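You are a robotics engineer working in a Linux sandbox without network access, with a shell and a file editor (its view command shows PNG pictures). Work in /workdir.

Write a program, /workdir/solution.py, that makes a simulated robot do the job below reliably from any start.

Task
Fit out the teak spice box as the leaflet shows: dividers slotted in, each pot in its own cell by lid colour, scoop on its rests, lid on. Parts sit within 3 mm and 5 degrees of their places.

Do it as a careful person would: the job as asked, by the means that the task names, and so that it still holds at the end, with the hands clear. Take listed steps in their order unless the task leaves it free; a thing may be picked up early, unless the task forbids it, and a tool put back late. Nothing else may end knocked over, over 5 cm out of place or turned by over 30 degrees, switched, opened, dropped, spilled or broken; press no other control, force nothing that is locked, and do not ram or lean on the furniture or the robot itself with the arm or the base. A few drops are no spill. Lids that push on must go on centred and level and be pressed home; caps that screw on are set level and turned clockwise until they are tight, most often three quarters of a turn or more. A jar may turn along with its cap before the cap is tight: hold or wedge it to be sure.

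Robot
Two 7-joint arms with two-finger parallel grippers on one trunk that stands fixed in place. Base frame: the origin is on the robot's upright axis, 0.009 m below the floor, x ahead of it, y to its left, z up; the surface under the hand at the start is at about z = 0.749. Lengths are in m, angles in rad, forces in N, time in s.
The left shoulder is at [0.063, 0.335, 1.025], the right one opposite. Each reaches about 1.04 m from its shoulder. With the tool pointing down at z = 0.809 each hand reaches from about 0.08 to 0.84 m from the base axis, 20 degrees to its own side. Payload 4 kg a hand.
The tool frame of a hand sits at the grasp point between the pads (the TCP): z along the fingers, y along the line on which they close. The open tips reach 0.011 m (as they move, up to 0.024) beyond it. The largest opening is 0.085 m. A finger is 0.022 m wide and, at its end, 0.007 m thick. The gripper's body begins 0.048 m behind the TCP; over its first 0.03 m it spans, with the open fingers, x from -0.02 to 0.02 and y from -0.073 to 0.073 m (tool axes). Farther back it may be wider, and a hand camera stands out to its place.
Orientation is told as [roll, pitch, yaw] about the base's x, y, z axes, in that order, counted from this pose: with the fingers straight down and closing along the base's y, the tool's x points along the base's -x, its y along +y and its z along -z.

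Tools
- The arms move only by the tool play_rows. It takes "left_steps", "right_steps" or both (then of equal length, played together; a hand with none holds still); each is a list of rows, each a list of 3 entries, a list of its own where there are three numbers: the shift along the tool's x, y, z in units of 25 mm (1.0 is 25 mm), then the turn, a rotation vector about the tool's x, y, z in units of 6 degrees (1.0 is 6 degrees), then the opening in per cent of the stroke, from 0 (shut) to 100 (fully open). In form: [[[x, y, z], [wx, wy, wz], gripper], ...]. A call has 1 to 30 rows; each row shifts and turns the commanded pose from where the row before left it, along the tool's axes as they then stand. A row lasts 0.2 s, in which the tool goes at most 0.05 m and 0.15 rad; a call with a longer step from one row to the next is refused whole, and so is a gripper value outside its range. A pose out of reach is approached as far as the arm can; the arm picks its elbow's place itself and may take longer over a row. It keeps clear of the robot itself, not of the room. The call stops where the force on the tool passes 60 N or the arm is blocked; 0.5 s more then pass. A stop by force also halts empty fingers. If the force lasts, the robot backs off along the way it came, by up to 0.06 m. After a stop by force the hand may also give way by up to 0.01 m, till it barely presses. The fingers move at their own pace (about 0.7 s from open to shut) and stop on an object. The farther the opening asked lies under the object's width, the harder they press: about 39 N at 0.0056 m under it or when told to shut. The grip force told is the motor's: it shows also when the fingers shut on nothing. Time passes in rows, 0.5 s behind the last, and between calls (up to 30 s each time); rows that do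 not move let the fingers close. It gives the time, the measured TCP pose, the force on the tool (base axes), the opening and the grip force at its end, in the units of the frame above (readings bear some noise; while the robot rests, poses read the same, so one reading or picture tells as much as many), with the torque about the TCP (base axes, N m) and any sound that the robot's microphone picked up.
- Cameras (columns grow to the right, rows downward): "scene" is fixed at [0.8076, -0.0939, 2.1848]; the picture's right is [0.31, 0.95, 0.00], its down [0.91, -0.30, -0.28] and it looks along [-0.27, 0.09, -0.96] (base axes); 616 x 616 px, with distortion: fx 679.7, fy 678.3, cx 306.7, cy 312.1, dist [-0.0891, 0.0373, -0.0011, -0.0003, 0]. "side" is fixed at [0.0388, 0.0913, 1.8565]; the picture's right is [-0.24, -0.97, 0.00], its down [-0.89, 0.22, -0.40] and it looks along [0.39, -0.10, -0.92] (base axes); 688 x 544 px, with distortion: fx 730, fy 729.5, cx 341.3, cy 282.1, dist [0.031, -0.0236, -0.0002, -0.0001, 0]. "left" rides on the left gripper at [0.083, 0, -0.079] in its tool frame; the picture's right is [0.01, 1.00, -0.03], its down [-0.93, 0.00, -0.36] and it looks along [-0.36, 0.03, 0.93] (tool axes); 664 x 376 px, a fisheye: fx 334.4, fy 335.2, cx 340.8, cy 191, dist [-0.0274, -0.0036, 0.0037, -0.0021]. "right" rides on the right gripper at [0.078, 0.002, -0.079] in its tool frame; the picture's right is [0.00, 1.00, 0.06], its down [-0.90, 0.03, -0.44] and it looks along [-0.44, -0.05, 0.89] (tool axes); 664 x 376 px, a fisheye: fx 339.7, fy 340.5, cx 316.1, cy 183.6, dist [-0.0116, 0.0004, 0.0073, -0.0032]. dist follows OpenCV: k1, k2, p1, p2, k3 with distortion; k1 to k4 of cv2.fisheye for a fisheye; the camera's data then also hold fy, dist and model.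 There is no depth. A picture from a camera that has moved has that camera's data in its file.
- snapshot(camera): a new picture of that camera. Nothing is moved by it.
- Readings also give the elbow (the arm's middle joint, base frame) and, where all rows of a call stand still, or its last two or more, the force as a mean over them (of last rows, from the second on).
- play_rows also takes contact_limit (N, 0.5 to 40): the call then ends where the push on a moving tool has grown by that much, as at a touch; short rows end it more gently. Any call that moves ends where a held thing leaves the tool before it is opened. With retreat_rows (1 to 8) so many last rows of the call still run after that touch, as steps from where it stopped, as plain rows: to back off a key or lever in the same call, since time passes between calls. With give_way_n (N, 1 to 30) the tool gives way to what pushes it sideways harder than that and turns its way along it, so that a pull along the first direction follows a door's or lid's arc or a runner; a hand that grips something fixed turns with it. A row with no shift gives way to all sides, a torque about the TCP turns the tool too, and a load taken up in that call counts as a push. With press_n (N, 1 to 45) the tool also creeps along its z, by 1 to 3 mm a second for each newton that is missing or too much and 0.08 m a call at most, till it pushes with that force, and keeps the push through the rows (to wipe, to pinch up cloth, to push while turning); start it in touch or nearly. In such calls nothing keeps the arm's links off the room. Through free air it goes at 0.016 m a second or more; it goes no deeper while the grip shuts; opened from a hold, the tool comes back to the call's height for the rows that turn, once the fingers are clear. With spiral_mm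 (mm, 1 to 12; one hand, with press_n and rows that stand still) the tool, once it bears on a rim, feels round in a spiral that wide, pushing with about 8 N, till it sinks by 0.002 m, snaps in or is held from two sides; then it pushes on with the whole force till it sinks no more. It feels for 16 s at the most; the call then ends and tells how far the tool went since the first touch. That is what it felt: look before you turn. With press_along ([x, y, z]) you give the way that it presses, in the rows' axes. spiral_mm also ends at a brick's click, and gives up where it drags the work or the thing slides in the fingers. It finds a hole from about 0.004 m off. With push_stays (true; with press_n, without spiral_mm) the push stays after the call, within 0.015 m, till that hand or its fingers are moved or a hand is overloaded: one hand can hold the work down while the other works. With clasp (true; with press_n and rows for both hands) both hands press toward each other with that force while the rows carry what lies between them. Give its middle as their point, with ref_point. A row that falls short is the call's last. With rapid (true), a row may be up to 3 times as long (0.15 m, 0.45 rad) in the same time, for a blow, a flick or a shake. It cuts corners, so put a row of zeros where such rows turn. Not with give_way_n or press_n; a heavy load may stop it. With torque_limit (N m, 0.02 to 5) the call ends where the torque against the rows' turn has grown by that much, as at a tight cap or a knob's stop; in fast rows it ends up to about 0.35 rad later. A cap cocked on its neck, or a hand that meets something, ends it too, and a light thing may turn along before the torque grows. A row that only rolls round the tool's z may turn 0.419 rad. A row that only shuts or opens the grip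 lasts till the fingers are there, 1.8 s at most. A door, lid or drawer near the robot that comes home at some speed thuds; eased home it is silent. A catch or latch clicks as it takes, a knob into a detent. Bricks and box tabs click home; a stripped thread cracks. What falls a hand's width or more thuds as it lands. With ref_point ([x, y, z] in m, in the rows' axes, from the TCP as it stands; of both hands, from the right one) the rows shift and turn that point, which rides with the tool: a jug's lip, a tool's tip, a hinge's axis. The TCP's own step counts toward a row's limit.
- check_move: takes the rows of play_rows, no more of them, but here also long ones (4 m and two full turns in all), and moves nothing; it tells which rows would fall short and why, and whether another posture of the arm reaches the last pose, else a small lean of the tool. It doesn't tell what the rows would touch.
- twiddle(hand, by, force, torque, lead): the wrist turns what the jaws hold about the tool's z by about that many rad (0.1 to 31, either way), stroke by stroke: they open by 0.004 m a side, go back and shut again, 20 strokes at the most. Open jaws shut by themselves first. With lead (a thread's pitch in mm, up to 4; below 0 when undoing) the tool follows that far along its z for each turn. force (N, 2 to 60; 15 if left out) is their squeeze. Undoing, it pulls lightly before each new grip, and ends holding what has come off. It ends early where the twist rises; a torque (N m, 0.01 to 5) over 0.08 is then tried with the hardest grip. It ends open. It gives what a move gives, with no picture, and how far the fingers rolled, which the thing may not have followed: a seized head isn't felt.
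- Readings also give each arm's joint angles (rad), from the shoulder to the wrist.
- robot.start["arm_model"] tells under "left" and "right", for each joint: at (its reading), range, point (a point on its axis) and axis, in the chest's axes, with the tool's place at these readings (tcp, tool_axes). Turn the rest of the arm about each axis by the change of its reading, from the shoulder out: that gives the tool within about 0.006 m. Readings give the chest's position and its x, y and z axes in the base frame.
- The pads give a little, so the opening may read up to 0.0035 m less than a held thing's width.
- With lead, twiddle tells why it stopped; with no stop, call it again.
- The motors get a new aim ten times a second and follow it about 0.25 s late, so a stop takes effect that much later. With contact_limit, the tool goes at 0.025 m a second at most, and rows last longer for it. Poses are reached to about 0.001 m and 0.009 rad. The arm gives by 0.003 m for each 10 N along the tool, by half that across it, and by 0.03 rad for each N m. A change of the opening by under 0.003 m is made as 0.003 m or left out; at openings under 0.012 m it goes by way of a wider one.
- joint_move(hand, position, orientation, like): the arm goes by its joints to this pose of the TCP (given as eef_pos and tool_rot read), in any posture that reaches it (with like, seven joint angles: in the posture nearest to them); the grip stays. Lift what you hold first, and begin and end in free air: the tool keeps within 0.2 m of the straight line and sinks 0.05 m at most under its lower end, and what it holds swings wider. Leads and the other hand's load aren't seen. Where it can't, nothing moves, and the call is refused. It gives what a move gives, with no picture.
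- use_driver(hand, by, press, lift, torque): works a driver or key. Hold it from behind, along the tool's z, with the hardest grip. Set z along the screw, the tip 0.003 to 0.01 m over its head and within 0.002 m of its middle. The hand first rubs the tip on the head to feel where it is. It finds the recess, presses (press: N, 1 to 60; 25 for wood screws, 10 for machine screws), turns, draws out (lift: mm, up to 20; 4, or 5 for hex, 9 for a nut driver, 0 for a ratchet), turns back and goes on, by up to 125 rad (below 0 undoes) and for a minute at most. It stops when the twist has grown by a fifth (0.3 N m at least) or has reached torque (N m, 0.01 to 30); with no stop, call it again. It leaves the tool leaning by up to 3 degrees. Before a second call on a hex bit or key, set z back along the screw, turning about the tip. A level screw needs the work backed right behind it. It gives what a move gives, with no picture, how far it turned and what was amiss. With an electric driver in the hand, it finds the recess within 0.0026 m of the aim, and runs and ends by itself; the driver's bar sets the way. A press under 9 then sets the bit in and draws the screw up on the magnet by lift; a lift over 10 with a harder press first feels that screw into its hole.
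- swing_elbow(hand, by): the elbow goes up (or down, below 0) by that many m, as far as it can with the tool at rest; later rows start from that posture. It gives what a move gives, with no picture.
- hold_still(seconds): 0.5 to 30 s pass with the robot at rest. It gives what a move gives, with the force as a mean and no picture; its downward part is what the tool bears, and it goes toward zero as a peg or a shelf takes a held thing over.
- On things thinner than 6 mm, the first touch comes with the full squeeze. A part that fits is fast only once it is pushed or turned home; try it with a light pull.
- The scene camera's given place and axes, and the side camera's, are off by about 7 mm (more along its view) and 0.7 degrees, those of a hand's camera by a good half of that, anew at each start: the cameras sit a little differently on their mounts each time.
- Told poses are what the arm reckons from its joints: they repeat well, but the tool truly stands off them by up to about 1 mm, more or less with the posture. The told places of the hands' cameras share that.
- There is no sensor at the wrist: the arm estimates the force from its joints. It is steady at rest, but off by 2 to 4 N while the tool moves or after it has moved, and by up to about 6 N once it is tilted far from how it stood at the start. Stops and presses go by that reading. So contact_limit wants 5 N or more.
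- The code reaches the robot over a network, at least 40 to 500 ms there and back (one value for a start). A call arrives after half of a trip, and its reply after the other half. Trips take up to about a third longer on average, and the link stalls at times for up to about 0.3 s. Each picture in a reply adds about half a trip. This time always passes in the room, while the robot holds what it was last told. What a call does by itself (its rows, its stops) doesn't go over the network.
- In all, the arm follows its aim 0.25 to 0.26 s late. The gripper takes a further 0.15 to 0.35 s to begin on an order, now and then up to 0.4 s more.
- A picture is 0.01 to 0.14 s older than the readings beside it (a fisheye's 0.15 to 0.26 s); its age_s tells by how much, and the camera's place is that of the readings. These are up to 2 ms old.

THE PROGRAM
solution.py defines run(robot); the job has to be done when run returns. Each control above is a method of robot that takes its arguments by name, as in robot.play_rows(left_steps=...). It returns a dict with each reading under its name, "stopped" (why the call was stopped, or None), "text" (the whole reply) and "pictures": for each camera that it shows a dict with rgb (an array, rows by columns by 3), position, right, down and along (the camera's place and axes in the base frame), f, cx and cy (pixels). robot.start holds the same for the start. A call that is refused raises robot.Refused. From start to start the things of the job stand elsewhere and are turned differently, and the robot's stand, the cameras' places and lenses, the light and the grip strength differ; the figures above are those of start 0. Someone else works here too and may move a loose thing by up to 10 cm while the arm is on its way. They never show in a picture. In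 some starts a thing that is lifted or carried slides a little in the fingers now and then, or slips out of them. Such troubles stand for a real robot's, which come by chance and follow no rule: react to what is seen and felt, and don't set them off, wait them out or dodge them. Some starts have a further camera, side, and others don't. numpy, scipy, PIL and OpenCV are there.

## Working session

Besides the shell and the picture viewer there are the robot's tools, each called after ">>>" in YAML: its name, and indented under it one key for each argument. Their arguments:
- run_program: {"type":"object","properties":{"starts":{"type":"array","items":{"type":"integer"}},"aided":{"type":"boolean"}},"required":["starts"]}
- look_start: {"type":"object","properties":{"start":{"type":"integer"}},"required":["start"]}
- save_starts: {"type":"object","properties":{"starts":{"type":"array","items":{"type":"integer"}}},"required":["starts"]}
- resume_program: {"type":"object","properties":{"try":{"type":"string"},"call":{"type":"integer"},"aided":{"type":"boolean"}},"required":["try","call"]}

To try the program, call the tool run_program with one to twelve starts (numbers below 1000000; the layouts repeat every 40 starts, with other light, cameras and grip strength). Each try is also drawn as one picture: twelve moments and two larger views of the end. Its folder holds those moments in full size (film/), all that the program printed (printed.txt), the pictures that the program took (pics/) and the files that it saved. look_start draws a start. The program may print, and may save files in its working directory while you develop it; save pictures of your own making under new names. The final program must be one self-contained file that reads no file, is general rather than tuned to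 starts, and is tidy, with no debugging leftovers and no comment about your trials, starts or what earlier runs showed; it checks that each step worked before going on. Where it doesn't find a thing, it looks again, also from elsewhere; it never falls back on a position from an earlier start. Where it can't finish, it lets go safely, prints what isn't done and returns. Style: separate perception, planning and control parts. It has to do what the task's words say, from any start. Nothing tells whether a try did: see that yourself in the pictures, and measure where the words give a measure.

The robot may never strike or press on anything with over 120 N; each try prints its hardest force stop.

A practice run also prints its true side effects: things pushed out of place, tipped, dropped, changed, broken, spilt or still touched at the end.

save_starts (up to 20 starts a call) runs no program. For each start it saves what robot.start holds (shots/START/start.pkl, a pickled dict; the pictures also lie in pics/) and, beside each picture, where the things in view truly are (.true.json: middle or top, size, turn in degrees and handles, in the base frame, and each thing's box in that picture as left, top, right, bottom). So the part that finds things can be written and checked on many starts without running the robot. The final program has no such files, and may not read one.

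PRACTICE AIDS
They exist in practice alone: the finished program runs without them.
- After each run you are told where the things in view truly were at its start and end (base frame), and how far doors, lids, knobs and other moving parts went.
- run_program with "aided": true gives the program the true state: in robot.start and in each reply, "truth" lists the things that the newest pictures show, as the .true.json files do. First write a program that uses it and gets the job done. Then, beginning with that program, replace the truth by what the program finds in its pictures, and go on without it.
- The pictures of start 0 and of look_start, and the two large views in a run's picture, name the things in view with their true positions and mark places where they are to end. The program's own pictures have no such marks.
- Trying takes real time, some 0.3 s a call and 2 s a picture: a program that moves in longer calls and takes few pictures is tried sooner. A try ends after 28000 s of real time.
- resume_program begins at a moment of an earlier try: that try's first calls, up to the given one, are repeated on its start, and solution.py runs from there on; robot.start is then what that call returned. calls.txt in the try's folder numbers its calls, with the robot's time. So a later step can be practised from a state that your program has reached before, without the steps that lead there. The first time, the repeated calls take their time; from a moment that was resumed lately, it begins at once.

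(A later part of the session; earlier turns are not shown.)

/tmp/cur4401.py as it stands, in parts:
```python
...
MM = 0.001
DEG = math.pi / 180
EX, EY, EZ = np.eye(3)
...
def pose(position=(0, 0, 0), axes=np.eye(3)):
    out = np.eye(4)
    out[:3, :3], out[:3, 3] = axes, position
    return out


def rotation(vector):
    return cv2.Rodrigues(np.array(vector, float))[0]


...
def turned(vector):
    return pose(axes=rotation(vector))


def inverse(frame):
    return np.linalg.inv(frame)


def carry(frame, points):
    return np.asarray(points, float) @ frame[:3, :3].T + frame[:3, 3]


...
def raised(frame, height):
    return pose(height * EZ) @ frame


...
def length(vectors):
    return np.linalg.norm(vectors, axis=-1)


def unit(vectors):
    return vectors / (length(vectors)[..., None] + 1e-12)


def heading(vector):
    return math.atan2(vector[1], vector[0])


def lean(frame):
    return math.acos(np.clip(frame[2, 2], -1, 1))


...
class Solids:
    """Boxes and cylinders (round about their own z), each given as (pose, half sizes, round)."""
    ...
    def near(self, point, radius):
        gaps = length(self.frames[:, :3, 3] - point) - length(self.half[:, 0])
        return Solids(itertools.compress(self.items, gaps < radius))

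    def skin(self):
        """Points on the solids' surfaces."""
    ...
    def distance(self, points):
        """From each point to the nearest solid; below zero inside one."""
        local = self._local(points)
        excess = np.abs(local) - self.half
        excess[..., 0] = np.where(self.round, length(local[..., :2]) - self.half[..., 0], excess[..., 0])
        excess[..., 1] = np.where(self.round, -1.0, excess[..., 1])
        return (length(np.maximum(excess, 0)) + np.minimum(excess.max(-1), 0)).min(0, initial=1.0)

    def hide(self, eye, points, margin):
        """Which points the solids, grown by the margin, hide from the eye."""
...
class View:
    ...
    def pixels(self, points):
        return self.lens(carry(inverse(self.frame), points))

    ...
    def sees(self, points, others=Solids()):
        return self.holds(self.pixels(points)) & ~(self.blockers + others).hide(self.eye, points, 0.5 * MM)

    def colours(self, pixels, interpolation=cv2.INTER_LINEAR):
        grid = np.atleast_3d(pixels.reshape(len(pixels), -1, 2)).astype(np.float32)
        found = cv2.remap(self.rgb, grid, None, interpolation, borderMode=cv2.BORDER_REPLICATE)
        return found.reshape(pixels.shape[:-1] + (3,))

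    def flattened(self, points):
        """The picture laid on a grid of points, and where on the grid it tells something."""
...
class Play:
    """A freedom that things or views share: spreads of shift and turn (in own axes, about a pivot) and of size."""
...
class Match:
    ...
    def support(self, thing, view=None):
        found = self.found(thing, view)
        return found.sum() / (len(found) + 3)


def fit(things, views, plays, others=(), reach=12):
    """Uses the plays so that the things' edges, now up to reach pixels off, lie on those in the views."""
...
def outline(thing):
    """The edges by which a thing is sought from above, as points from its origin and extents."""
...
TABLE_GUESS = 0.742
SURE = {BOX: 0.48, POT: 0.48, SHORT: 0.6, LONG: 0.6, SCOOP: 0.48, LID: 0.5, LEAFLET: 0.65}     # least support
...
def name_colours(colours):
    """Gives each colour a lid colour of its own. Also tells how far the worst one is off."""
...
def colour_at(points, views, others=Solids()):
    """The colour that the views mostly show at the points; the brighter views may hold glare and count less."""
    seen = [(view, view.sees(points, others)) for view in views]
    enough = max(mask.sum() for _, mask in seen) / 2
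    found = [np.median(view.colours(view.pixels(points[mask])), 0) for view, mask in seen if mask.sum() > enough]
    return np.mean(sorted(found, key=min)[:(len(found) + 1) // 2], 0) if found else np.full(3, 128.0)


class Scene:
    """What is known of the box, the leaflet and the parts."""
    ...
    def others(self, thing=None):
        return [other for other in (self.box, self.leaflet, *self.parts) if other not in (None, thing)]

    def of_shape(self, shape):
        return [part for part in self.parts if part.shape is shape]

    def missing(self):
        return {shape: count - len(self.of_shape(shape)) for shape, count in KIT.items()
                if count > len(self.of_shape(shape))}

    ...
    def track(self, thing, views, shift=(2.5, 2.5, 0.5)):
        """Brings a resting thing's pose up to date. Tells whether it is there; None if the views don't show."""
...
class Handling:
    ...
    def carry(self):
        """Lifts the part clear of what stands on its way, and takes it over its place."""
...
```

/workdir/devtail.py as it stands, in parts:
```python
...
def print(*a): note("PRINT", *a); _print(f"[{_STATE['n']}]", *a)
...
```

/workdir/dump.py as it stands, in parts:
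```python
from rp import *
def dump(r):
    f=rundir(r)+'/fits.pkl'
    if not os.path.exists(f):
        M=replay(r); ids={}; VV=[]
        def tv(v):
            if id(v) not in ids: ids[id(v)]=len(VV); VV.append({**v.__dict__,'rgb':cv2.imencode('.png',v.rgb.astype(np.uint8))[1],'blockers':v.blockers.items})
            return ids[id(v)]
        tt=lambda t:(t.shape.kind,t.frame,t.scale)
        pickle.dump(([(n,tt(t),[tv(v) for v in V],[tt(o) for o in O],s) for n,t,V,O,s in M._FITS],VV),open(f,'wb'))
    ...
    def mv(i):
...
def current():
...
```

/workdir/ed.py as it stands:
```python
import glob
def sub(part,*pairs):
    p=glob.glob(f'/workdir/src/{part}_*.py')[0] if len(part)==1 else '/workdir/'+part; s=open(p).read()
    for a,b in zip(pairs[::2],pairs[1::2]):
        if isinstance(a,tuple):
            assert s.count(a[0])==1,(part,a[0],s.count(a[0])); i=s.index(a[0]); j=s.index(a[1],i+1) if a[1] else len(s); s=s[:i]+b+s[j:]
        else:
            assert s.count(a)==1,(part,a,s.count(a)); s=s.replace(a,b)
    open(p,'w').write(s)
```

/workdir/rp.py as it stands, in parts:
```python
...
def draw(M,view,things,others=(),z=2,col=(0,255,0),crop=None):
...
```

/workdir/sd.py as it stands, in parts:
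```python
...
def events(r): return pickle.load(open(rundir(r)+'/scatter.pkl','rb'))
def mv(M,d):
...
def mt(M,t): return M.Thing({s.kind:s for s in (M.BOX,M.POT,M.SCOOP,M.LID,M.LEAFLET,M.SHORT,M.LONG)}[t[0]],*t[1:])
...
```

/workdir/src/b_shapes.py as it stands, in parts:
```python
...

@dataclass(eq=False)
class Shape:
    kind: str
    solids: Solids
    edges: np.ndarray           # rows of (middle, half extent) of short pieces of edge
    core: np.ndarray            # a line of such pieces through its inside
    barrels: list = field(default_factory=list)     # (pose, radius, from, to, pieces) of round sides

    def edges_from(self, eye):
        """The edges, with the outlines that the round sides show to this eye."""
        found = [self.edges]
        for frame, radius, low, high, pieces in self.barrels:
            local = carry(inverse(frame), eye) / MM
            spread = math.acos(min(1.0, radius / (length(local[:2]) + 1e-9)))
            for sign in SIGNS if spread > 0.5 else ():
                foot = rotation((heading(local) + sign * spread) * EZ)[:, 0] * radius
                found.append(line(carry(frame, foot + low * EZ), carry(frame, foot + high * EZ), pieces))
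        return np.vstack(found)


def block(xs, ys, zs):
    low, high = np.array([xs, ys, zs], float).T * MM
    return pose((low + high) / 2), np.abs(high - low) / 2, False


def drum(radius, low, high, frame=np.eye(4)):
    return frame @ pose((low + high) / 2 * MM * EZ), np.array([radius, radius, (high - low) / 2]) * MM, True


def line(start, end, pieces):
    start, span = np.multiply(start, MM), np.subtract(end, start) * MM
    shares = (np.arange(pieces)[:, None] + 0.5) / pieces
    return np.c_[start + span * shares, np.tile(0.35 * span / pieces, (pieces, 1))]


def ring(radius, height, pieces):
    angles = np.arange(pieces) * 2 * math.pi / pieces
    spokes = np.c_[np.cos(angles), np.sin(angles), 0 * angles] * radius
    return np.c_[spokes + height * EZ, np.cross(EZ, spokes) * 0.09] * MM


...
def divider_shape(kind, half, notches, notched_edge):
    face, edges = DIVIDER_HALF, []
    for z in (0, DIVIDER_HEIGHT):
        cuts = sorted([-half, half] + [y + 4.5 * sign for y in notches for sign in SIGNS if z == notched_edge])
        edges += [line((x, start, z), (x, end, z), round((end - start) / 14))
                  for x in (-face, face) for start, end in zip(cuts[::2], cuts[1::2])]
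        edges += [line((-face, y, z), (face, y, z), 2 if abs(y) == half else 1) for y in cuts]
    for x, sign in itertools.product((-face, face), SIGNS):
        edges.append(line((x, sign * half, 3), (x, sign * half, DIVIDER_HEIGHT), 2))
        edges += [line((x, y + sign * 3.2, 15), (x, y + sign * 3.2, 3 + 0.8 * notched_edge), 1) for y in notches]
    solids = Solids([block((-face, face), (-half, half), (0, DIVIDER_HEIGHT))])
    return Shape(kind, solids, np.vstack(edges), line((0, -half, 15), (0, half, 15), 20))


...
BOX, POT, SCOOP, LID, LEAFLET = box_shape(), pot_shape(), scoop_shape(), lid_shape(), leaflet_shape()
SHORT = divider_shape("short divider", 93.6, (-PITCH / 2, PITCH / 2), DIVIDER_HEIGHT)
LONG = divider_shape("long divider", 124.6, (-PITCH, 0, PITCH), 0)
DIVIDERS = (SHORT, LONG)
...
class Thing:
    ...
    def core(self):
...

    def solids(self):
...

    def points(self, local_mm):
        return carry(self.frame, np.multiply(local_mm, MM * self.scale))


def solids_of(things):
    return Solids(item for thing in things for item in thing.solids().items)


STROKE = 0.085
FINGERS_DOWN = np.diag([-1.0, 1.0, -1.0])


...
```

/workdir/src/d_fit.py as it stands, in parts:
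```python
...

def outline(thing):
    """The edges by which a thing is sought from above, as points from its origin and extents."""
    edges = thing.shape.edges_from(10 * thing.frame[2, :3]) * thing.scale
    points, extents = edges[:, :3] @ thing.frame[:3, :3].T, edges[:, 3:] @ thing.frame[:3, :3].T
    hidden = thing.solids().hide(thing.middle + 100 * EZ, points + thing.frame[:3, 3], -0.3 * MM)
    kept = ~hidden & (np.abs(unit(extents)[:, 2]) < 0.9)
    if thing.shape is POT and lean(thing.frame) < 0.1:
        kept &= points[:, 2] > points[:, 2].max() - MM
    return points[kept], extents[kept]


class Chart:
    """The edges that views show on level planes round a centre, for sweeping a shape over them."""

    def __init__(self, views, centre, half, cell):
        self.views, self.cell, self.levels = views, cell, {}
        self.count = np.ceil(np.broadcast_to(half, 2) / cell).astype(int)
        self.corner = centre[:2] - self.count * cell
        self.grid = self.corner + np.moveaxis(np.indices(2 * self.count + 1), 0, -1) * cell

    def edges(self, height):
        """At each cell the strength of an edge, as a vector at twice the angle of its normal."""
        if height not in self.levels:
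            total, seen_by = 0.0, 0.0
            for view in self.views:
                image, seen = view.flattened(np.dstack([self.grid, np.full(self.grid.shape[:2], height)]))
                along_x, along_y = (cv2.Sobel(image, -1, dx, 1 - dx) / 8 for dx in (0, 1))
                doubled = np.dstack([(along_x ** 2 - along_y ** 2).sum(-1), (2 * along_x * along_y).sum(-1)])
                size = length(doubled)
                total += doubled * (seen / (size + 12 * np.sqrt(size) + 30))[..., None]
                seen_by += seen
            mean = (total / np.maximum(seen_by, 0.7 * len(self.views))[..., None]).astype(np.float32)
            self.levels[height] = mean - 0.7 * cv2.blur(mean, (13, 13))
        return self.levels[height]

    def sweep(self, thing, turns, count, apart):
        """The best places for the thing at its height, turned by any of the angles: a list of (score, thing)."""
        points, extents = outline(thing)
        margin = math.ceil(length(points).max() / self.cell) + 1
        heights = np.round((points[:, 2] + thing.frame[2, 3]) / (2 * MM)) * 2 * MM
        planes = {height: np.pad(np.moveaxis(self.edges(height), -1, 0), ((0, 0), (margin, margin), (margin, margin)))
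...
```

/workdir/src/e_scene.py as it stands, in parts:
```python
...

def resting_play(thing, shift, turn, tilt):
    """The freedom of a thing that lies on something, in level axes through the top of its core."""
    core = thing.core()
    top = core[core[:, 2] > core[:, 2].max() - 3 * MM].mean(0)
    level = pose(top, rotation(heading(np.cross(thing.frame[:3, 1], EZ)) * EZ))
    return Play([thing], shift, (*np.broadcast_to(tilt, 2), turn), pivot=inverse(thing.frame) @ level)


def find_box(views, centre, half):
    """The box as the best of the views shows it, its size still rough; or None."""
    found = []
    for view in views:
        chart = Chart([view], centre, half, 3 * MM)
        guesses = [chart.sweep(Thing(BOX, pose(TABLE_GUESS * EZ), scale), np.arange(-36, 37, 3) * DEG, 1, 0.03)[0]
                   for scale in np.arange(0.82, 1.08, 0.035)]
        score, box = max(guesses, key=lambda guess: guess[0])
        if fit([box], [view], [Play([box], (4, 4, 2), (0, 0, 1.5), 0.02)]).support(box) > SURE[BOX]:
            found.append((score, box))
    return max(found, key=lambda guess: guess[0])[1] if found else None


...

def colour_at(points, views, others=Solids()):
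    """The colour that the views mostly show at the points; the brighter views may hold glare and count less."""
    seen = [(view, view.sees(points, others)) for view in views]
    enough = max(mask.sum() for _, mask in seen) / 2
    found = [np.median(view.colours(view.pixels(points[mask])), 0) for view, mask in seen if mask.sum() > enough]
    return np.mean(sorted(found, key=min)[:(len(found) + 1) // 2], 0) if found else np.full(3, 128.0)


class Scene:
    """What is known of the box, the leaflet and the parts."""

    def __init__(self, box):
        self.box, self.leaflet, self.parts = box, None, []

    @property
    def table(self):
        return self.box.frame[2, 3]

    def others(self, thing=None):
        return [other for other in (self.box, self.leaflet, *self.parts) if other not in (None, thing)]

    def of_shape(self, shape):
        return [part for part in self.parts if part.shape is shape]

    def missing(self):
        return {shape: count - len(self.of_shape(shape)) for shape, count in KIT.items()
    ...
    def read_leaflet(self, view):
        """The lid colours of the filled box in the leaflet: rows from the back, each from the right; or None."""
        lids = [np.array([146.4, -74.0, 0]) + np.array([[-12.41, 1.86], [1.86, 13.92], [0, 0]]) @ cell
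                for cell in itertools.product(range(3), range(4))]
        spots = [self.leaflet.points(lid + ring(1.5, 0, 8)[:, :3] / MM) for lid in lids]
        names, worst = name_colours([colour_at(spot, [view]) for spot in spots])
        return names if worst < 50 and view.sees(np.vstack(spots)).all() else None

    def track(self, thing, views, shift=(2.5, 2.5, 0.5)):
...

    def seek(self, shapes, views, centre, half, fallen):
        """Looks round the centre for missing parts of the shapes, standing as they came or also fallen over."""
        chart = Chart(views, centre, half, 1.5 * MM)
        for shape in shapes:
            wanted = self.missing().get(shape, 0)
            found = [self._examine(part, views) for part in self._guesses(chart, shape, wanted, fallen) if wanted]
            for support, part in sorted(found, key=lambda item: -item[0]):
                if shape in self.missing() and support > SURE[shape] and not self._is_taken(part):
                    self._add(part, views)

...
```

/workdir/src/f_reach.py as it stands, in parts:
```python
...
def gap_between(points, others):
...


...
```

View /workdir/v/a.png

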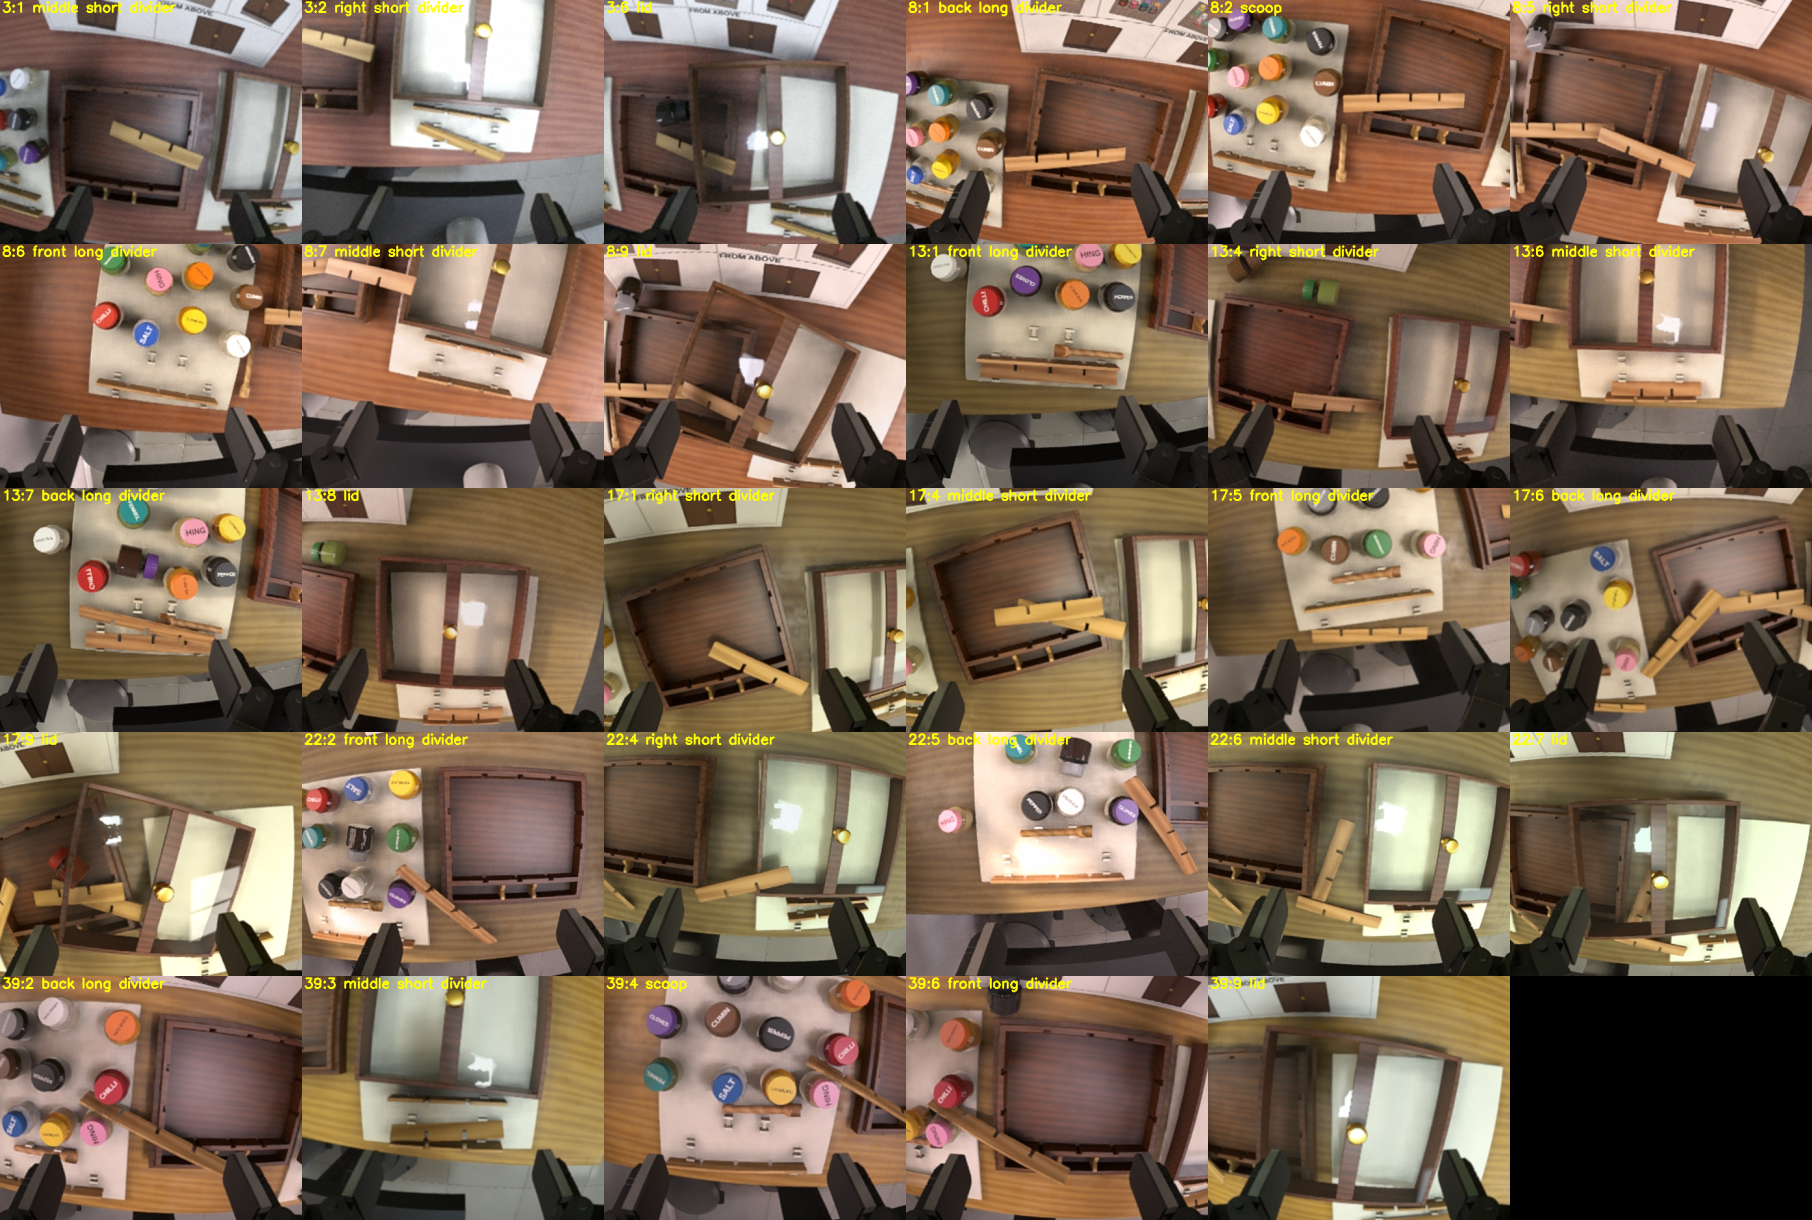

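```bash
cd /workdir && cp -r src src_v1 && cat > q.py <<'E'
from ed import sub
sub('b','''        edges += [line((x, y + sign * 3.2, 15), (x, y + sign * 3.2, 3 + 0.8 * notched_edge), 1) for y in notches]
''','''        edges += [line((x, y + sign * 3.2, 15), (x, y + sign * 3.2, 3 + 0.8 * notched_edge), 2) for y in notches]
        edges += [line((x, y, 15), (x, y + sign * 2.5, 15), 1) for y in notches]
''','''        return carry(self.frame, np.multiply(local_mm, MM * self.scale))
''','''        return carry(self.frame, np.multiply(local_mm, MM * self.scale))

    def lowest(self):
        return self.solids().skin()[:, 2].min()

    def rolled(self, angle):
        """A copy, turned about the y axis through its middle."""
        middle = pose(carry(inverse(self.frame), self.middle))
        return replace(self, frame=self.frame @ middle @ turned(angle * EY) @ inverse(middle))
''')
sub('d',('def outline(thing):',None),'''def outline(thing):
    """The edges by which a thing is sought from above, as points from its middle and extents."""
    edges = thing.shape.edges_from(10 * thing.frame[2, :3]) * thing.scale
    points, extents = carry(thing.frame, edges[:, :3]), edges[:, 3:] @ thing.frame[:3, :3].T
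    kept = ~thing.solids().hide(thing.middle + 100 * EZ, points, -0.3 * MM) & (np.abs(unit(extents)[:, 2]) < 0.9)
    if thing.shape is POT and math.sin(lean(thing.frame)) < 0.1:
        kept &= points[:, 2] > points[:, 2].max() - MM
    return points[kept] - thing.middle, extents[kept]


class Chart:
    """The edges that views show on level planes round a centre, for sweeping a shape over them."""

    def __init__(self, views, centre, half, cell):
        self.views, self.cell, self.levels = views, cell, {}
        count = np.ceil(np.broadcast_to(half, 2) / cell).astype(int)
        self.grid = centre[:2] + (np.moveaxis(np.indices(2 * count + 1), 0, -1) - count) * cell

    def edges(self, height):
        """At each cell the strength of an edge, as a vector at twice the angle of its normal."""
        if height not in self.levels:
            total, seen_by = 0.0, 0.0
            for view in self.views:
                image, seen = view.flattened(np.dstack([self.grid, np.full(self.grid.shape[:2], height)]))
                along_x, along_y = (cv2.Sobel(image, -1, dx, 1 - dx) / 8 for dx in (0, 1))
                doubled = np.dstack([(along_x ** 2 - along_y ** 2).sum(-1), (2 * along_x * along_y).sum(-1)])
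                size = length(doubled)
                total += doubled * (seen / (size + 12 * np.sqrt(size) + 30))[..., None]
                seen_by += seen
            mean = (total / np.maximum(seen_by, 0.7 * len(self.views))[..., None]).astype(np.float32)
            self.levels[height] = mean - 0.7 * cv2.blur(mean, (13, 13))
        return self.levels[height]

    def sweep(self, thing, turns, count, apart):
        """Yields the best places for the thing at its height, turned by any of the angles, as (score, thing)."""
        points, extents = outline(thing)
        margin, middle = math.ceil(length(points).max() / self.cell) + 1, thing.middle
        heights = np.round((points[:, 2] + middle[2]) / (2 * MM)) * 2 * MM
        planes = {height: np.pad(np.moveaxis(self.edges(height), -1, 0), ((0, 0), (margin, margin), (margin, margin)))
                  for height in set(heights)}
        rows, columns = self.grid.shape[:2]
        best, best_turn = np.full((rows, columns), -1.0, np.float32), np.zeros((rows, columns))
        for turn in turns:
            cells = np.round(points @ rotation(turn * EZ)[:2].T / self.cell).astype(int) + margin
            angles = 2 * (np.arctan2(extents[:, 1], extents[:, 0]) + turn)
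            score = np.zeros((rows, columns), np.float32)
            for (row, column), angle, height in zip(cells.tolist(), angles.tolist(), heights.tolist()):
                for plane, share in zip(planes[height], (-math.cos(angle), -math.sin(angle))):
                    cv2.scaleAdd(plane[row:row + rows, column:column + columns], share / len(cells), score, score)
            best_turn[score > best] = turn
            best = np.maximum(best, score)
        for _ in range(count):
            cell = np.unravel_index(best.argmax(), best.shape)
            frame = pose([*self.grid[cell], middle[2]], rotation(best_turn[cell] * EZ)) @ pose(-middle) @ thing.frame
            yield float(best[cell]), replace(thing, frame=frame)
            own_axes = rotation((heading(frame[:3, 1]) - math.pi / 2) * EZ)[:2, :2]
            best[length((self.grid - self.grid[cell]) @ own_axes / apart) < 1] = -1
''')
sub('e',('def resting_play','def find_box'),'''@dataclass
class Rests:
    """Ways in which a part may lie: any of the heights over the table (mm) with any of the rolls and pitches."""
    heights: tuple
    rolls: tuple = (0,)
    pitches: tuple = (0,)

    def poses(self, part, table):
        for height, roll, pitch in itertools.product(self.heights, self.rolls, self.pitches):
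            laid = replace(part, frame=turned(pitch * DEG * EX) @ turned(roll * DEG * EY))
            yield replace(part, frame=raised(laid.frame, table + height * MM - laid.lowest()))


@dataclass
class Search:
    """How a shape is sought: the rests and turns to sweep, and the play (mm, degrees) that is left to the fit."""
    rests: list
    turns: np.ndarray
    shift: tuple
    turn: float
    tilt: tuple


LAID_OUT = {
    POT: Search([Rests([10])], np.zeros(1), (2, 2, 3), 4, (6, 6)),
    SCOOP: Search([Rests([6, 13])], np.arange(-180, 180, 2), (2, 5, 2), 1, (2, 10)),
    LID: Search([Rests([8])], np.arange(-45, 45, 3), (2.5, 2.5, 2.5), 1, (0.8, 0.8)),
    **dict.fromkeys(DIVIDERS, Search([Rests([8])], np.arange(-45, 45, 1.2), (2, 5, 2), 1, (1, 2)))}
FALLEN = {
    POT: Search([Rests((1, 10, 20, 30, 41, 53, 66), range(0, 181, 30))], np.arange(0, 360, 12), (2.5, 2.5, 4), 5, (9, 9)),
    SCOOP: Search([Rests(range(-2, 76, 8), (0,), range(-24, 25, 8))], np.arange(0, 360, 4), (2, 5, 3), 2, (3, 10)),
    LID: Search([Rests((0, 8, 18, 29, 40), (-5, 0, 5), range(-15, 16, 5))], np.arange(-45, 45, 2.5), (3, 3, 4), 1, (2, 2)),
    **dict.fromkeys(DIVIDERS, Search([Rests((0, 8, 16, 28, 40), range(0, 180, 30)),
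                                      Rests((2, 10, 22, 40), (0, 90), (-4, 4, -9, 9)),
                                      Rests((2, 10), (60, 90, 120), (-19, -14, 14, 19)), Rests((22, 50, 64), (90,))],
                                     np.arange(-90, 90, 2.5), (2.5, 6, 4), 1.2, (2, 10)))}
APART = {POT: 0.025, LID: 0.05, SCOOP: (0.008, 0.03), SHORT: (0.005, 0.06), LONG: (0.005, 0.06)}


def resting_play(thing, shift, turn, tilt):
    """The freedom of a thing that lies on something, in level axes through its middle or a standing pot's top."""
    pivot = thing.core()[-1] if thing.shape is POT and is_standing(thing) else thing.middle
    level = pose(pivot, rotation(heading(np.cross(thing.frame[:3, 1], EZ)) * EZ))
    return Play([thing], shift, (*np.broadcast_to(tilt, 2), turn), pivot=inverse(thing.frame) @ level)


def is_standing(part):
    return lean(part.frame) < 25 * DEG


''','''        guesses = [chart.sweep(Thing(BOX, pose(TABLE_GUESS * EZ), scale), np.arange(-36, 37, 3) * DEG, 1, 0.03)[0]
''','''        guesses = [next(chart.sweep(Thing(BOX, pose(TABLE_GUESS * EZ), scale), np.arange(-36, 37, 3) * DEG, 1, 0.03))
''',('def colour_at','class Scene'),'''def colour_at(points, views, others=Solids()):
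    """The colour that the views mostly show at the points, or None. The brighter views may hold glare and count less."""
    seen = [(view, view.sees(points, others)) for view in views]
    enough = max(6, *(mask.sum() for _, mask in seen)) / 2
    found = [np.median(view.colours(view.pixels(points[mask])), 0) for view, mask in seen if mask.sum() > enough]
    return np.mean(sorted(found, key=min)[:(len(found) + 1) // 2], 0) if found else None


def own_colour(part, views, others):
    """That of a pot's lid, or of another part's wood."""
    if part.shape is not POT:
        return colour_at(part.core(), views, others)
    rings = [(13, 64), (17, 64)] if is_standing(part) else [(21.2, 50), (21.2, 58)]
    points = part.points(np.vstack([ring(*size, 24) for size in rings])[:, :3] / MM)
    return colour_at(points, views, others + part.solids())


def shade_gap(colour, known):
    """How far a colour is from the known one in more or less light."""
    if colour is None or known is None:
        return 0.0
    return length(colour - np.clip(colour @ known / (known @ known), 0.55, 1.35) * known)


''','''        self.box, self.leaflet, self.parts = box, None, []
''','''        self.box, self.leaflet, self.parts = box, None, []
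        self.lost = []          # parts that were known and are missing now
        self.mirages = []       # finds that a closer look did not bear out
''','''        names, worst = name_colours([colour_at(spot, [view]) for spot in spots])
        return names if worst < 50 and view.sees(np.vstack(spots)).all() else None
''','''        if not view.sees(np.vstack(spots)).all():
            return None
        names, worst = name_colours([colour_at(spot, [view]) for spot in spots])
        return names if worst < 50 else None
''',('    def seek(self, shapes',None),'''    def lose(self, part):
        self.parts.remove(part)
        self.lost.append(part)

    def seek(self, shapes, chart, searches):
        """Looks on the chart for the missing parts of the shapes."""
        for shape in filter(self.missing().get, shapes):
            search, wanted, known = searches[shape], self.missing()[shape], solids_of(self.others())
            guesses = sorted(self._guesses(chart, shape, search, known), key=lambda guess: -guess[0])
            found = [self._examine(part, chart.views, search, known) for _, part in guesses[:wanted + 24]]
            for merit, part in sorted(found, key=lambda item: -item[0]):
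                if shape in self.missing() and merit > SURE[shape] and not self._clashes(part):
                    self._add(part, chart.views)

    def _guesses(self, chart, shape, search, known):
        count = self.missing()[shape] + (4 if search is LAID_OUT[shape] else 1)
        for rests in search.rests:
            for part in rests.poses(Thing(shape, pose(), self.box.scale), self.table):
                turns = [0] if shape is POT and math.sin(lean(part.frame)) < 0.1 else search.turns * DEG
                free = (guess for guess in chart.sweep(part, turns, count + 14, APART[shape])
                        if not self._clashes(guess[1], known))
                for score, guess in itertools.islice(free, count):
                    yield score - self._doubt(guess, chart.views, known), guess

    def _examine(self, part, views, search, known):
        match = fit([part], views, [resting_play(part, search.shift, search.turn, search.tilt)], self.others(), 12)
        thin = max(0.0, 1 - len(match.found(part)) / 70)
        return match.support(part) - self._doubt(part, views, known) - 0.3 * thin, part

    def _doubt(self, part, views, known):
        """What speaks against a find: a strange colour, a place sunk in the table or one that deceived before."""
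        colour, lost = own_colour(part, views, known), [old for old in self.lost if old.shape is part.shape]
        strange = min(shade_gap(colour, old.colour) for old in lost) if len(lost) == self.missing()[part.shape] else 0
        deceived = sum(gap_between(part.core()[:1], old.core()[[0, -1]]) < 8 * MM for old in self.mirages
                       if old.shape is part.shape and length(old.middle - part.middle) < 8 * MM)
        return min(0.25, max(0.0, strange - 20) / 200) + 0.1 * deceived + 0.2 * (part.lowest() < self.table - 3 * MM)

    def _clashes(self, part, known=None):
        known = known or solids_of(self.others())
        least = 12 * MM if part.shape is POT else 1.5 * MM
        return (known.near(part.middle, 0.15).distance(part.core()) < least).mean() > 0.35

    def _add(self, part, views):
        self.settle_roll(part, views)
        colour = own_colour(part, views, solids_of(self.others()))
        lost = [old for old in self.lost if old.shape is part.shape]
        if len(lost) == self.missing()[part.shape]:
            old = min(lost, key=lambda old: shade_gap(colour, old.colour))
            self.lost.remove(old)
            colour = old.colour
        part.colour = np.full(3, 128.0) if colour is None else colour
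        self.parts.append(part)
        if part.shape is POT:
            self.name_pots()

    def name_pots(self):
        pots = self.of_shape(POT) + [old for old in self.lost if old.shape is POT]
        for pot, name in zip(pots, name_colours([pot.colour for pot in pots])[0]):
            pot.label = name

    def settle_roll(self, part, views):
        """Sees on which side a divider has its notches, or the scoop its mouth."""
        rolls = {SCOOP: range(0, 360, 24), SHORT: (0, 180), LONG: (0, 180)}.get(part.shape, ())
        found = []
        for trial in (part.rolled(roll * DEG) for roll in rolls):
            play = resting_play(trial, (0.5, 2, 0.5), 0.3, (0.5, 8 if part.shape is SCOOP else 1))
            found.append((fit([trial], views, [play], self.others(part), 6).support(trial), trial))
        if found:
            part.frame = max(found, key=lambda item: item[0] + 0.01 * is_standing(item[1]))[1].frame
        return [f[0] for f in found]
''')
E
python q.py; cat > st.py <<'E'
"""python st.py starts: the search on the scatter data"""
from sd import *
import time
M=current(); np.set_printoptions(precision=2)
ex,add,sr=M.Scene._examine,M.Scene._add,M.Scene.settle_roll; R=[]; NEW=[]
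def ex2(s,*a):
    r=ex(s,*a); R.append(r); return r
def sr2(s,p,v): p.rolls=np.array(sr(s,p,v))
def add2(s,p,v): add(s,p,v); NEW.append(p)
M.Scene._examine,M.Scene._add,M.Scene.settle_roll=ex2,add2,sr2
for n in sys.argv[1:]:
    E=events('016/'+n); T=[mt(M,t) for t in E[0][1]]; sc=M.Scene(T[0]); sc.parts=[t for t in T if t.shape in M.KIT]; sc.leaflet=next((t for t in T if t.shape is M.LEAFLET),None)
    V0=[mv(M,v[0]) for v in E[0][2]]
    for p in sc.parts:
        if p.colour is None: p.colour=M.own_colour(p,V0[4:] if p.middle[1]>0 else V0[:4],M.solids_of(sc.others(p)))
    for i,(name,(k,centre),VV) in enumerate(E[1:],1):
        V=[mv(M,v[0]) for v in VV]; t0=time.time(); R.clear(); NEW.clear(); before=list(sc.lost)
        if T[k] in sc.parts: sc.lose(T[k])
        for p in list(sc.parts):
            if (np.abs(p.middle-centre)[:2]<.22).all() and sc.track(p,V) is False: sc.lose(p)
        sc.seek({p.shape for p in sc.lost if p not in before or p.shape is M.POT},M.Chart(V,centre,.27,.003),M.FALLEN)
        tr=[o for v in VV for o in v[1] or []]
        print(f'{n}:{i}',name,f'{time.time()-t0:.0f}s','lost',[p.label or p.shape.kind for p in sc.lost],'best other %.2f'%max([m for m,p in R if all(M.length(p.middle-q.middle)>.012 for q in NEW)]+[0]))
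        for p in NEW:
            same=[r for r in R if r[1].shape is p.shape]; e=min([(M.length(p.middle-o['centre']),o.get('tilt')) for o in tr if p.shape.kind in o['name']]+[(9,0)],key=lambda x:x[0])
            print('     ',p.label or p.shape.kind,'merit %.2f'%[m for m,q in R if q is p][0],'ranks',[j for j,(m,q) in enumerate(same) if M.length(p.middle-q.middle)<.003][:3],'err %.1f'%(e[0]*1e3),'tilt',round(M.lean(p.frame)/M.DEG),e[1],p.rolls if len(p.rolls) else '',flush=True)
            v=max(V,key=lambda v:-M.length(v.pixels(p.middle)-[332,150])); im=draw(M,v,[p],sc.others(p),2,crop=(560,400)); cv2.putText(im,f'{n}:{i}',(3,20),0,.7,(0,255,255),2); cv2.imwrite(f'v/s_{n}_{i}_{p.label or p.shape.kind[:2]}.png',im)
E
(python st.py 3 8 13 > /tmp/a.txt 2>&1 &  python st.py 17 22 39 > /tmp/b.txt 2>&1; wait); cat /tmp/a.txt /tmp/b.txt
```

```text
3:1 middle short divider 10s lost ['short divider'] best other 0.58
3:2 right short divider 9s lost ['short divider', 'short divider'] best other 0.55
3:3 black pot 5s lost ['short divider', 'short divider', 'black'] best other 0.47
3:4 yellow pot 17s lost ['short divider', 'short divider', 'black'] best other 0.59
      long divider merit 0.64 ranks [22] err 224.4 tilt 23 64 [0.62 0.58]
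      yellow merit 0.74 ranks [4, 11] err 0.5 tilt 81 80 
3:5 purple pot 8s lost ['short divider', 'short divider', 'purple'] best other 0.52
      teal merit 0.72 ranks [0, 1, 2] err 47.7 tilt 1 71 
      black merit 0.52 ranks [14] err 9.1 tilt 24 71 
3:6 lid 25s lost ['short divider', 'short divider'] best other 0.48
      lid merit 0.66 ranks [0, 1, 2] err 9000.0 tilt 7 0 
      purple merit 0.50 ranks [4] err 170.9 tilt 90 90 
8:1 back long divider 13s lost ['long divider'] best other 0.59
8:2 scoop 10s lost ['long divider'] best other 0.57
      scoop merit 0.66 ranks [0, 1, 2] err 9000.0 tilt 141 0 [0.66 0.65 0.66 0.65 0.68 0.7  0.69 0.66 0.69 0.68 0.68 0.69 0.64 0.64 0.65]
8:3 purple pot 7s lost ['long divider', 'purple'] best other 0.37
8:4 grey pot 6s lost ['long divider', 'purple'] best other 0.65
      grey merit 0.72 ranks [0, 2, 4] err 137.4 tilt 53 0 
8:5 right short divider 13s lost ['long divider', 'purple'] best other 0.60
      short divider merit 0.61 ranks [20] err 107.7 tilt 158 0 [0.6  0.55]
8:6 front long divider 17s lost ['long divider', 'purple'] best other 0.53
      long divider merit 0.79 ranks [1, 3, 4] err 0.3 tilt 0 0 [0.79 0.73]
8:7 middle short divider 12s lost ['long divider', 'purple', 'short divider'] best other 0.56
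      short divider merit 0.76 ranks [17, 19, 25] err 0.9 tilt 0 0 [0.76 0.75]
8:8 black pot 7s lost ['long divider', 'short divider'] best other 0.51
      black merit 0.52 ranks [0] err 7.5 tilt 13 90 
      purple merit 0.48 ranks [7] err 162.7 tilt 78 0 
8:9 lid 22s lost ['long divider', 'short divider'] best other 0.00
      lid merit 0.71 ranks [0, 1, 2] err 9000.0 tilt 7 0 
13:1 front long divider 13s lost ['long divider'] best other 0.59
13:2 brown pot 6s lost ['long divider', 'brown'] best other 0.45
13:3 green pot 6s lost ['long divider', 'brown', 'green'] best other 0.58
      orange merit 0.74 ranks [0, 1, 2] err 2.1 tilt 1 0 
13:4 right short divider 12s lost ['long divider'] best other 0.60
      short divider merit 0.65 ranks [9] err 154.2 tilt 91 0 [0.47 0.47]
      brown merit 0.52 ranks [9] err 169.5 tilt 90 90 
      green merit 0.49 ranks [21] err 211.0 tilt 154 0 
13:5 purple pot 7s lost ['long divider'] best other 0.51
      orange merit 0.74 ranks [0, 1, 2] err 1.7 tilt 1 0 
      purple merit 0.73 ranks [15, 16, 17] err 2.1 tilt 89 90 
13:6 middle short divider 9s lost ['long divider', 'short divider', 'short divider'] best other 0.56
13:7 back long divider 20s lost ['long divider', 'short divider', 'short divider', 'long divider'] best other 0.53
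      scoop merit 0.64 ranks [0, 2, 3] err 9000.0 tilt 5 0 [0.64 0.64 0.61 0.6  0.63 0.6  0.56 0.56 0.58 0.57 0.57 0.58 0.58 0.61 0.62]
13:8 lid 22s lost ['long divider', 'short divider', 'short divider', 'long divider'] best other 0.41
      lid merit 0.72 ranks [0, 1, 2] err 9000.0 tilt 3 0 
17:1 right short divider 9s lost [] best other 0.78
      short divider merit 0.68 ranks [13] err 115.1 tilt 76 90 [0.66 0.58]
17:2 purple pot 7s lost ['purple'] best other 0.38
17:3 white pot 6s lost ['purple', 'white'] best other 0.42
17:4 middle short divider 13s lost ['purple', 'white'] best other 0.58
      short divider merit 0.67 ranks [22] err 120.9 tilt 104 0 [0.69 0.63]
17:5 front long divider 17s lost ['purple', 'long divider'] best other 0.44
      white merit 0.49 ranks [20] err 90.3 tilt 171 0 
17:6 back long divider 18s lost ['purple', 'long divider', 'long divider'] best other 0.63
17:7 red pot 14s lost ['purple', 'long divider', 'long divider', 'short divider'] best other 0.55
      red merit 0.69 ranks [1, 2, 3] err 1.2 tilt 90 90 
17:8 brown pot 8s lost ['long divider', 'long divider', 'short divider', 'white'] best other 0.52
      black merit 0.64 ranks [1, 7, 9] err 1.4 tilt 1 0 
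      brown merit 0.50 ranks [22, 27] err 10.9 tilt 10 90 
      purple merit 0.48 ranks [25] err 71.2 tilt 88 90 
17:9 lid 36s lost ['long divider', 'long divider', 'white', 'purple'] best other 0.89
      lid merit 0.71 ranks [0, 1, 2] err 9000.0 tilt 11 0 
      short divider merit 0.91 ranks [1] err 115.5 tilt 72 0 [0.87 0.88]
      short divider merit 0.75 ranks [2] err 86.6 tilt 89 0 [0.77 0.81]
22:1 grey pot 8s lost [] best other 0.56
      white merit 0.78 ranks [0, 1, 2] err 1.7 tilt 2 0 
      grey merit 0.75 ranks [12, 16, 22] err 68.4 tilt 89 0 
22:2 front long divider 13s lost [] best other 0.53
      long divider merit 0.64 ranks [21] err 0.5 tilt 124 124 [0.63 0.75]
22:3 brown pot 7s lost ['brown'] best other 0.49
      orange merit 0.75 ranks [0, 1, 2] err 3.6 tilt 1 0 
22:4 right short divider 13s lost ['brown'] best other 0.81
      short divider merit 0.70 ranks [0] err 111.7 tilt 66 0 [0.77 0.77]
22:5 back long divider 17s lost ['brown'] best other 0.67
      long divider merit 0.77 ranks [0, 1, 2] err 0.9 tilt 0 0 [0.77 0.7 ]
22:6 middle short divider 12s lost [] best other 0.53
      short divider merit 0.60 ranks [15, 19] err 154.3 tilt 72 90 [0.57 0.59]
      brown merit 0.49 ranks [9] err 135.4 tilt 79 0 
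22:7 lid 29s lost ['short divider'] best other 0.60
      lid merit 0.74 ranks [0, 1, 2] err 9000.0 tilt 8 0 
      short divider merit 0.67 ranks [3] err 186.0 tilt 104 90 [0.64 0.65]
39:1 green pot 7s lost [] best other 0.48
      green merit 0.63 ranks [0, 4] err 2.6 tilt 85 90 
39:2 back long divider 13s lost [] best other 0.51
      long divider merit 0.66 ranks [0, 11] err 3.3 tilt 20 30 [0.66 0.58]
39:3 middle short divider 9s lost ['short divider'] best other 0.50
39:4 scoop 10s lost ['short divider'] best other 0.40
      scoop merit 0.71 ranks [0, 1, 2] err 9000.0 tilt 142 0 [0.7  0.67 0.67 0.66 0.65 0.66 0.69 0.69 0.7  0.7  0.71 0.68 0.65 0.68 0.68]
39:5 black pot 6s lost ['short divider'] best other 0.44
      black merit 0.64 ranks [1, 2, 4] err 0.7 tilt 45 44 
39:6 front long divider 12s lost ['short divider'] best other 0.50
      long divider merit 0.68 ranks [20] err 335.7 tilt 31 30 [0.84 0.84]
39:7 purple pot 6s lost ['short divider'] best other 0.37
      purple merit 0.54 ranks [0, 3, 5] err 9000.0 tilt 178 0 
39:8 pink pot 23s lost ['short divider', 'pink', 'long divider'] best other 0.55
      scoop merit 0.69 ranks [0, 1, 2] err 9000.0 tilt 176 0 [0.69 0.68 0.63 0.66 0.71 0.73 0.73 0.74 0.74 0.73 0.69 0.67 0.65 0.62 0.67]
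39:9 lid 37s lost ['short divider'] best other 0.58
      lid merit 0.71 ranks [0, 1, 2] err 9000.0 tilt 7 0 
      long divider merit 0.81 ranks [8] err 9000.0 tilt 107 0 [0.52 0.5 ]
      long divider merit 0.76 ranks [11] err 9000.0 tilt 77 0 [0. 0.]
      pink merit 0.49 ranks [3] err 9000.0 tilt 154 0 
```

```bash
cd /workdir && cat > q.py <<'E'
from sd import *
M=current(); np.set_printoptions(precision=0)
for n,i in ((3,1),(3,2),(8,1),(13,1),(17,1),(17,5),(22,4),(39,3)):
    E=events(f'016/{n}'); T=[mt(M,t) for t in E[0][1]]; sc=M.Scene(T[0]); sc.parts=[t for t in T if t.shape in M.KIT]; sc.leaflet=next((t for t in T if t.shape is M.LEAFLET),None)
    V0=[mv(M,v[0]) for v in E[0][2]]; name,(k,centre),VV=E[i]; V=[mv(M,v[0]) for v in VV]; p=T[k]; W=V0[4:] if p.middle[1]>0 else V0[:4]
    top=p.points([(0,y,30) for y in range(-80,81,8)])
    print(n,i,'core',M.own_colour(p,W,M.solids_of(sc.others(p))),'top',*[M.colour_at(top,[w]) for w in W]); sc.lose(p); known=M.solids_of(sc.others())
    c=np.array(max([o for v in VV for o in v[1] if p.shape.kind in o['name']],key=lambda o:min(M.length(q.middle-o['centre']) for q in sc.parts))['centre'])
    G=sorted(sc._guesses(M.Chart(V,centre,.27,.003),p.shape,M.FALLEN[p.shape],known),key=lambda g:-g[0]); m=0
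    for j,(s,g) in enumerate(G):
        ok=M.length(g.middle-c)<.015
        if j<2 or ok and m<2:
            m+=ok; col=M.own_colour(g,V,known); e=M.length(g.middle-c); r=sc._examine(g,V,M.FALLEN[p.shape],known)[0]; print('   ',j,'%.2f'%s,g.middle*1e3,round(M.lean(g.frame)/M.DEG),col,'%.2f'%r,'err %.0f %.1f'%(e*1e3,M.length(g.middle-c)*1e3))
E
python q.py
```

```text
3 1 core [65. 55. 36.] top [158. 138. 106.] [158. 138. 109.] [190. 177. 140.] [206. 185. 149.]
    0 0.62 [478. -80. 772.] 88 [169. 146. 102.] 0.82 err 8 1.7
    1 0.61 [478. -80. 772.] 86 [170. 147. 104.] 0.83 err 4 1.8
3 2 core [63. 53. 34.] top [147. 125.  93.] [155. 130.  95.] [216. 188. 149.] [208. 180. 144.]
    0 0.46 [ 468. -323.  797.] 83 [136. 107.  90.] 0.36 err 241 244.4
    1 0.45 [ 469. -326.  777.] 63 None 0.34 err 246 246.3
    22 0.40 [478. -81. 772.] 88 [229. 199. 144.] 0.87 err 4 2.8
    29 0.37 [478. -81. 772.] 89 [206. 178. 133.] 0.87 err 5 2.8
8 1 core [89. 60. 36.] top [197. 143.  94.] [174. 127.  82.] [195. 144.  98.] [193. 141.  92.]
    0 0.46 [513.  32. 767.] 88 [223. 162. 104.] 0.78 err 1 1.1
    1 0.42 [513.  32. 767.] 88 [225. 164. 107.] 0.78 err 2 1.0
13 1 core [74. 50. 30.] top [158. 118.  77.] [159. 119.  80.] [169. 126.  84.] [152. 113.  75.]
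    0 0.32 [380. 380. 759.] 9 [170. 121.  80.] 0.42 err 33 22.4
    1 0.31 [380. 383. 769.] 3 [179. 132.  89.] 0.29 err 34 29.3
    2 0.31 [360. 379. 748.] 106 [138.  97.  62.] 0.60 err 10 0.6
    5 0.30 [360. 379. 749.] 107 [146. 101.  64.] 0.62 err 4 0.7
17 1 core [78. 57. 25.] top [171. 133.  80.] [227. 182. 109.] [208. 167. 100.] [223. 178. 107.]
    0 0.47 [ 557. -141.  786.] 90 [215. 172. 100.] 0.74 err 2 0.8
    1 0.45 [ 557. -141.  786.] 90 [216. 173. 103.] 0.74 err 7 0.8
17 5 core [79. 56. 29.] top [184. 141.  85.] [193. 149.  90.] [200. 153.  98.] [186. 145.  92.]
    0 0.38 [378. 262. 748.] 88 [151. 120.  78.] 0.61 err 14 16.2
    1 0.38 [391. 238. 767.] 3 [141. 116.  86.] 0.50 err 46 43.3
    2 0.37 [363. 263. 747.] 89 [207. 156.  91.] 0.69 err 1 1.2
22 4 core [85. 63. 35.] top [185. 150.  99.] [232. 190. 127.] [230. 192. 134.] [233. 192. 129.]
    0 0.40 [ 311. -336.  739.] 85 [145. 131.  87.] 0.32 err 215 216.9
    1 0.38 [ 311. -353.  739.] 88 [161. 148. 104.] 0.35 err 222 230.1
    5 0.36 [ 435. -164.  782.] 95 [196. 156.  95.] 0.73 err 2 0.6
    6 0.36 [ 435. -164.  783.] 94 [191. 154.  93.] 0.73 err 8 0.6
39 3 core [67. 50. 25.] top [149. 117.  77.] [167. 139.  92.] [163. 131.  85.] [190. 157. 108.]
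    0 0.47 [ 526. -441.  793.] 90 None 0.36 err 179 175.9
    1 0.46 [ 525. -440.  786.] 107 None 0.34 err 169 174.3
    11 0.43 [ 350. -427.  769.] 118 [106.  82.  48.] 0.45 err 12 2.9
    22 0.39 [ 349. -427.  762.] 97 [110.  83.  41.] 0.56 err 9 9.2
```

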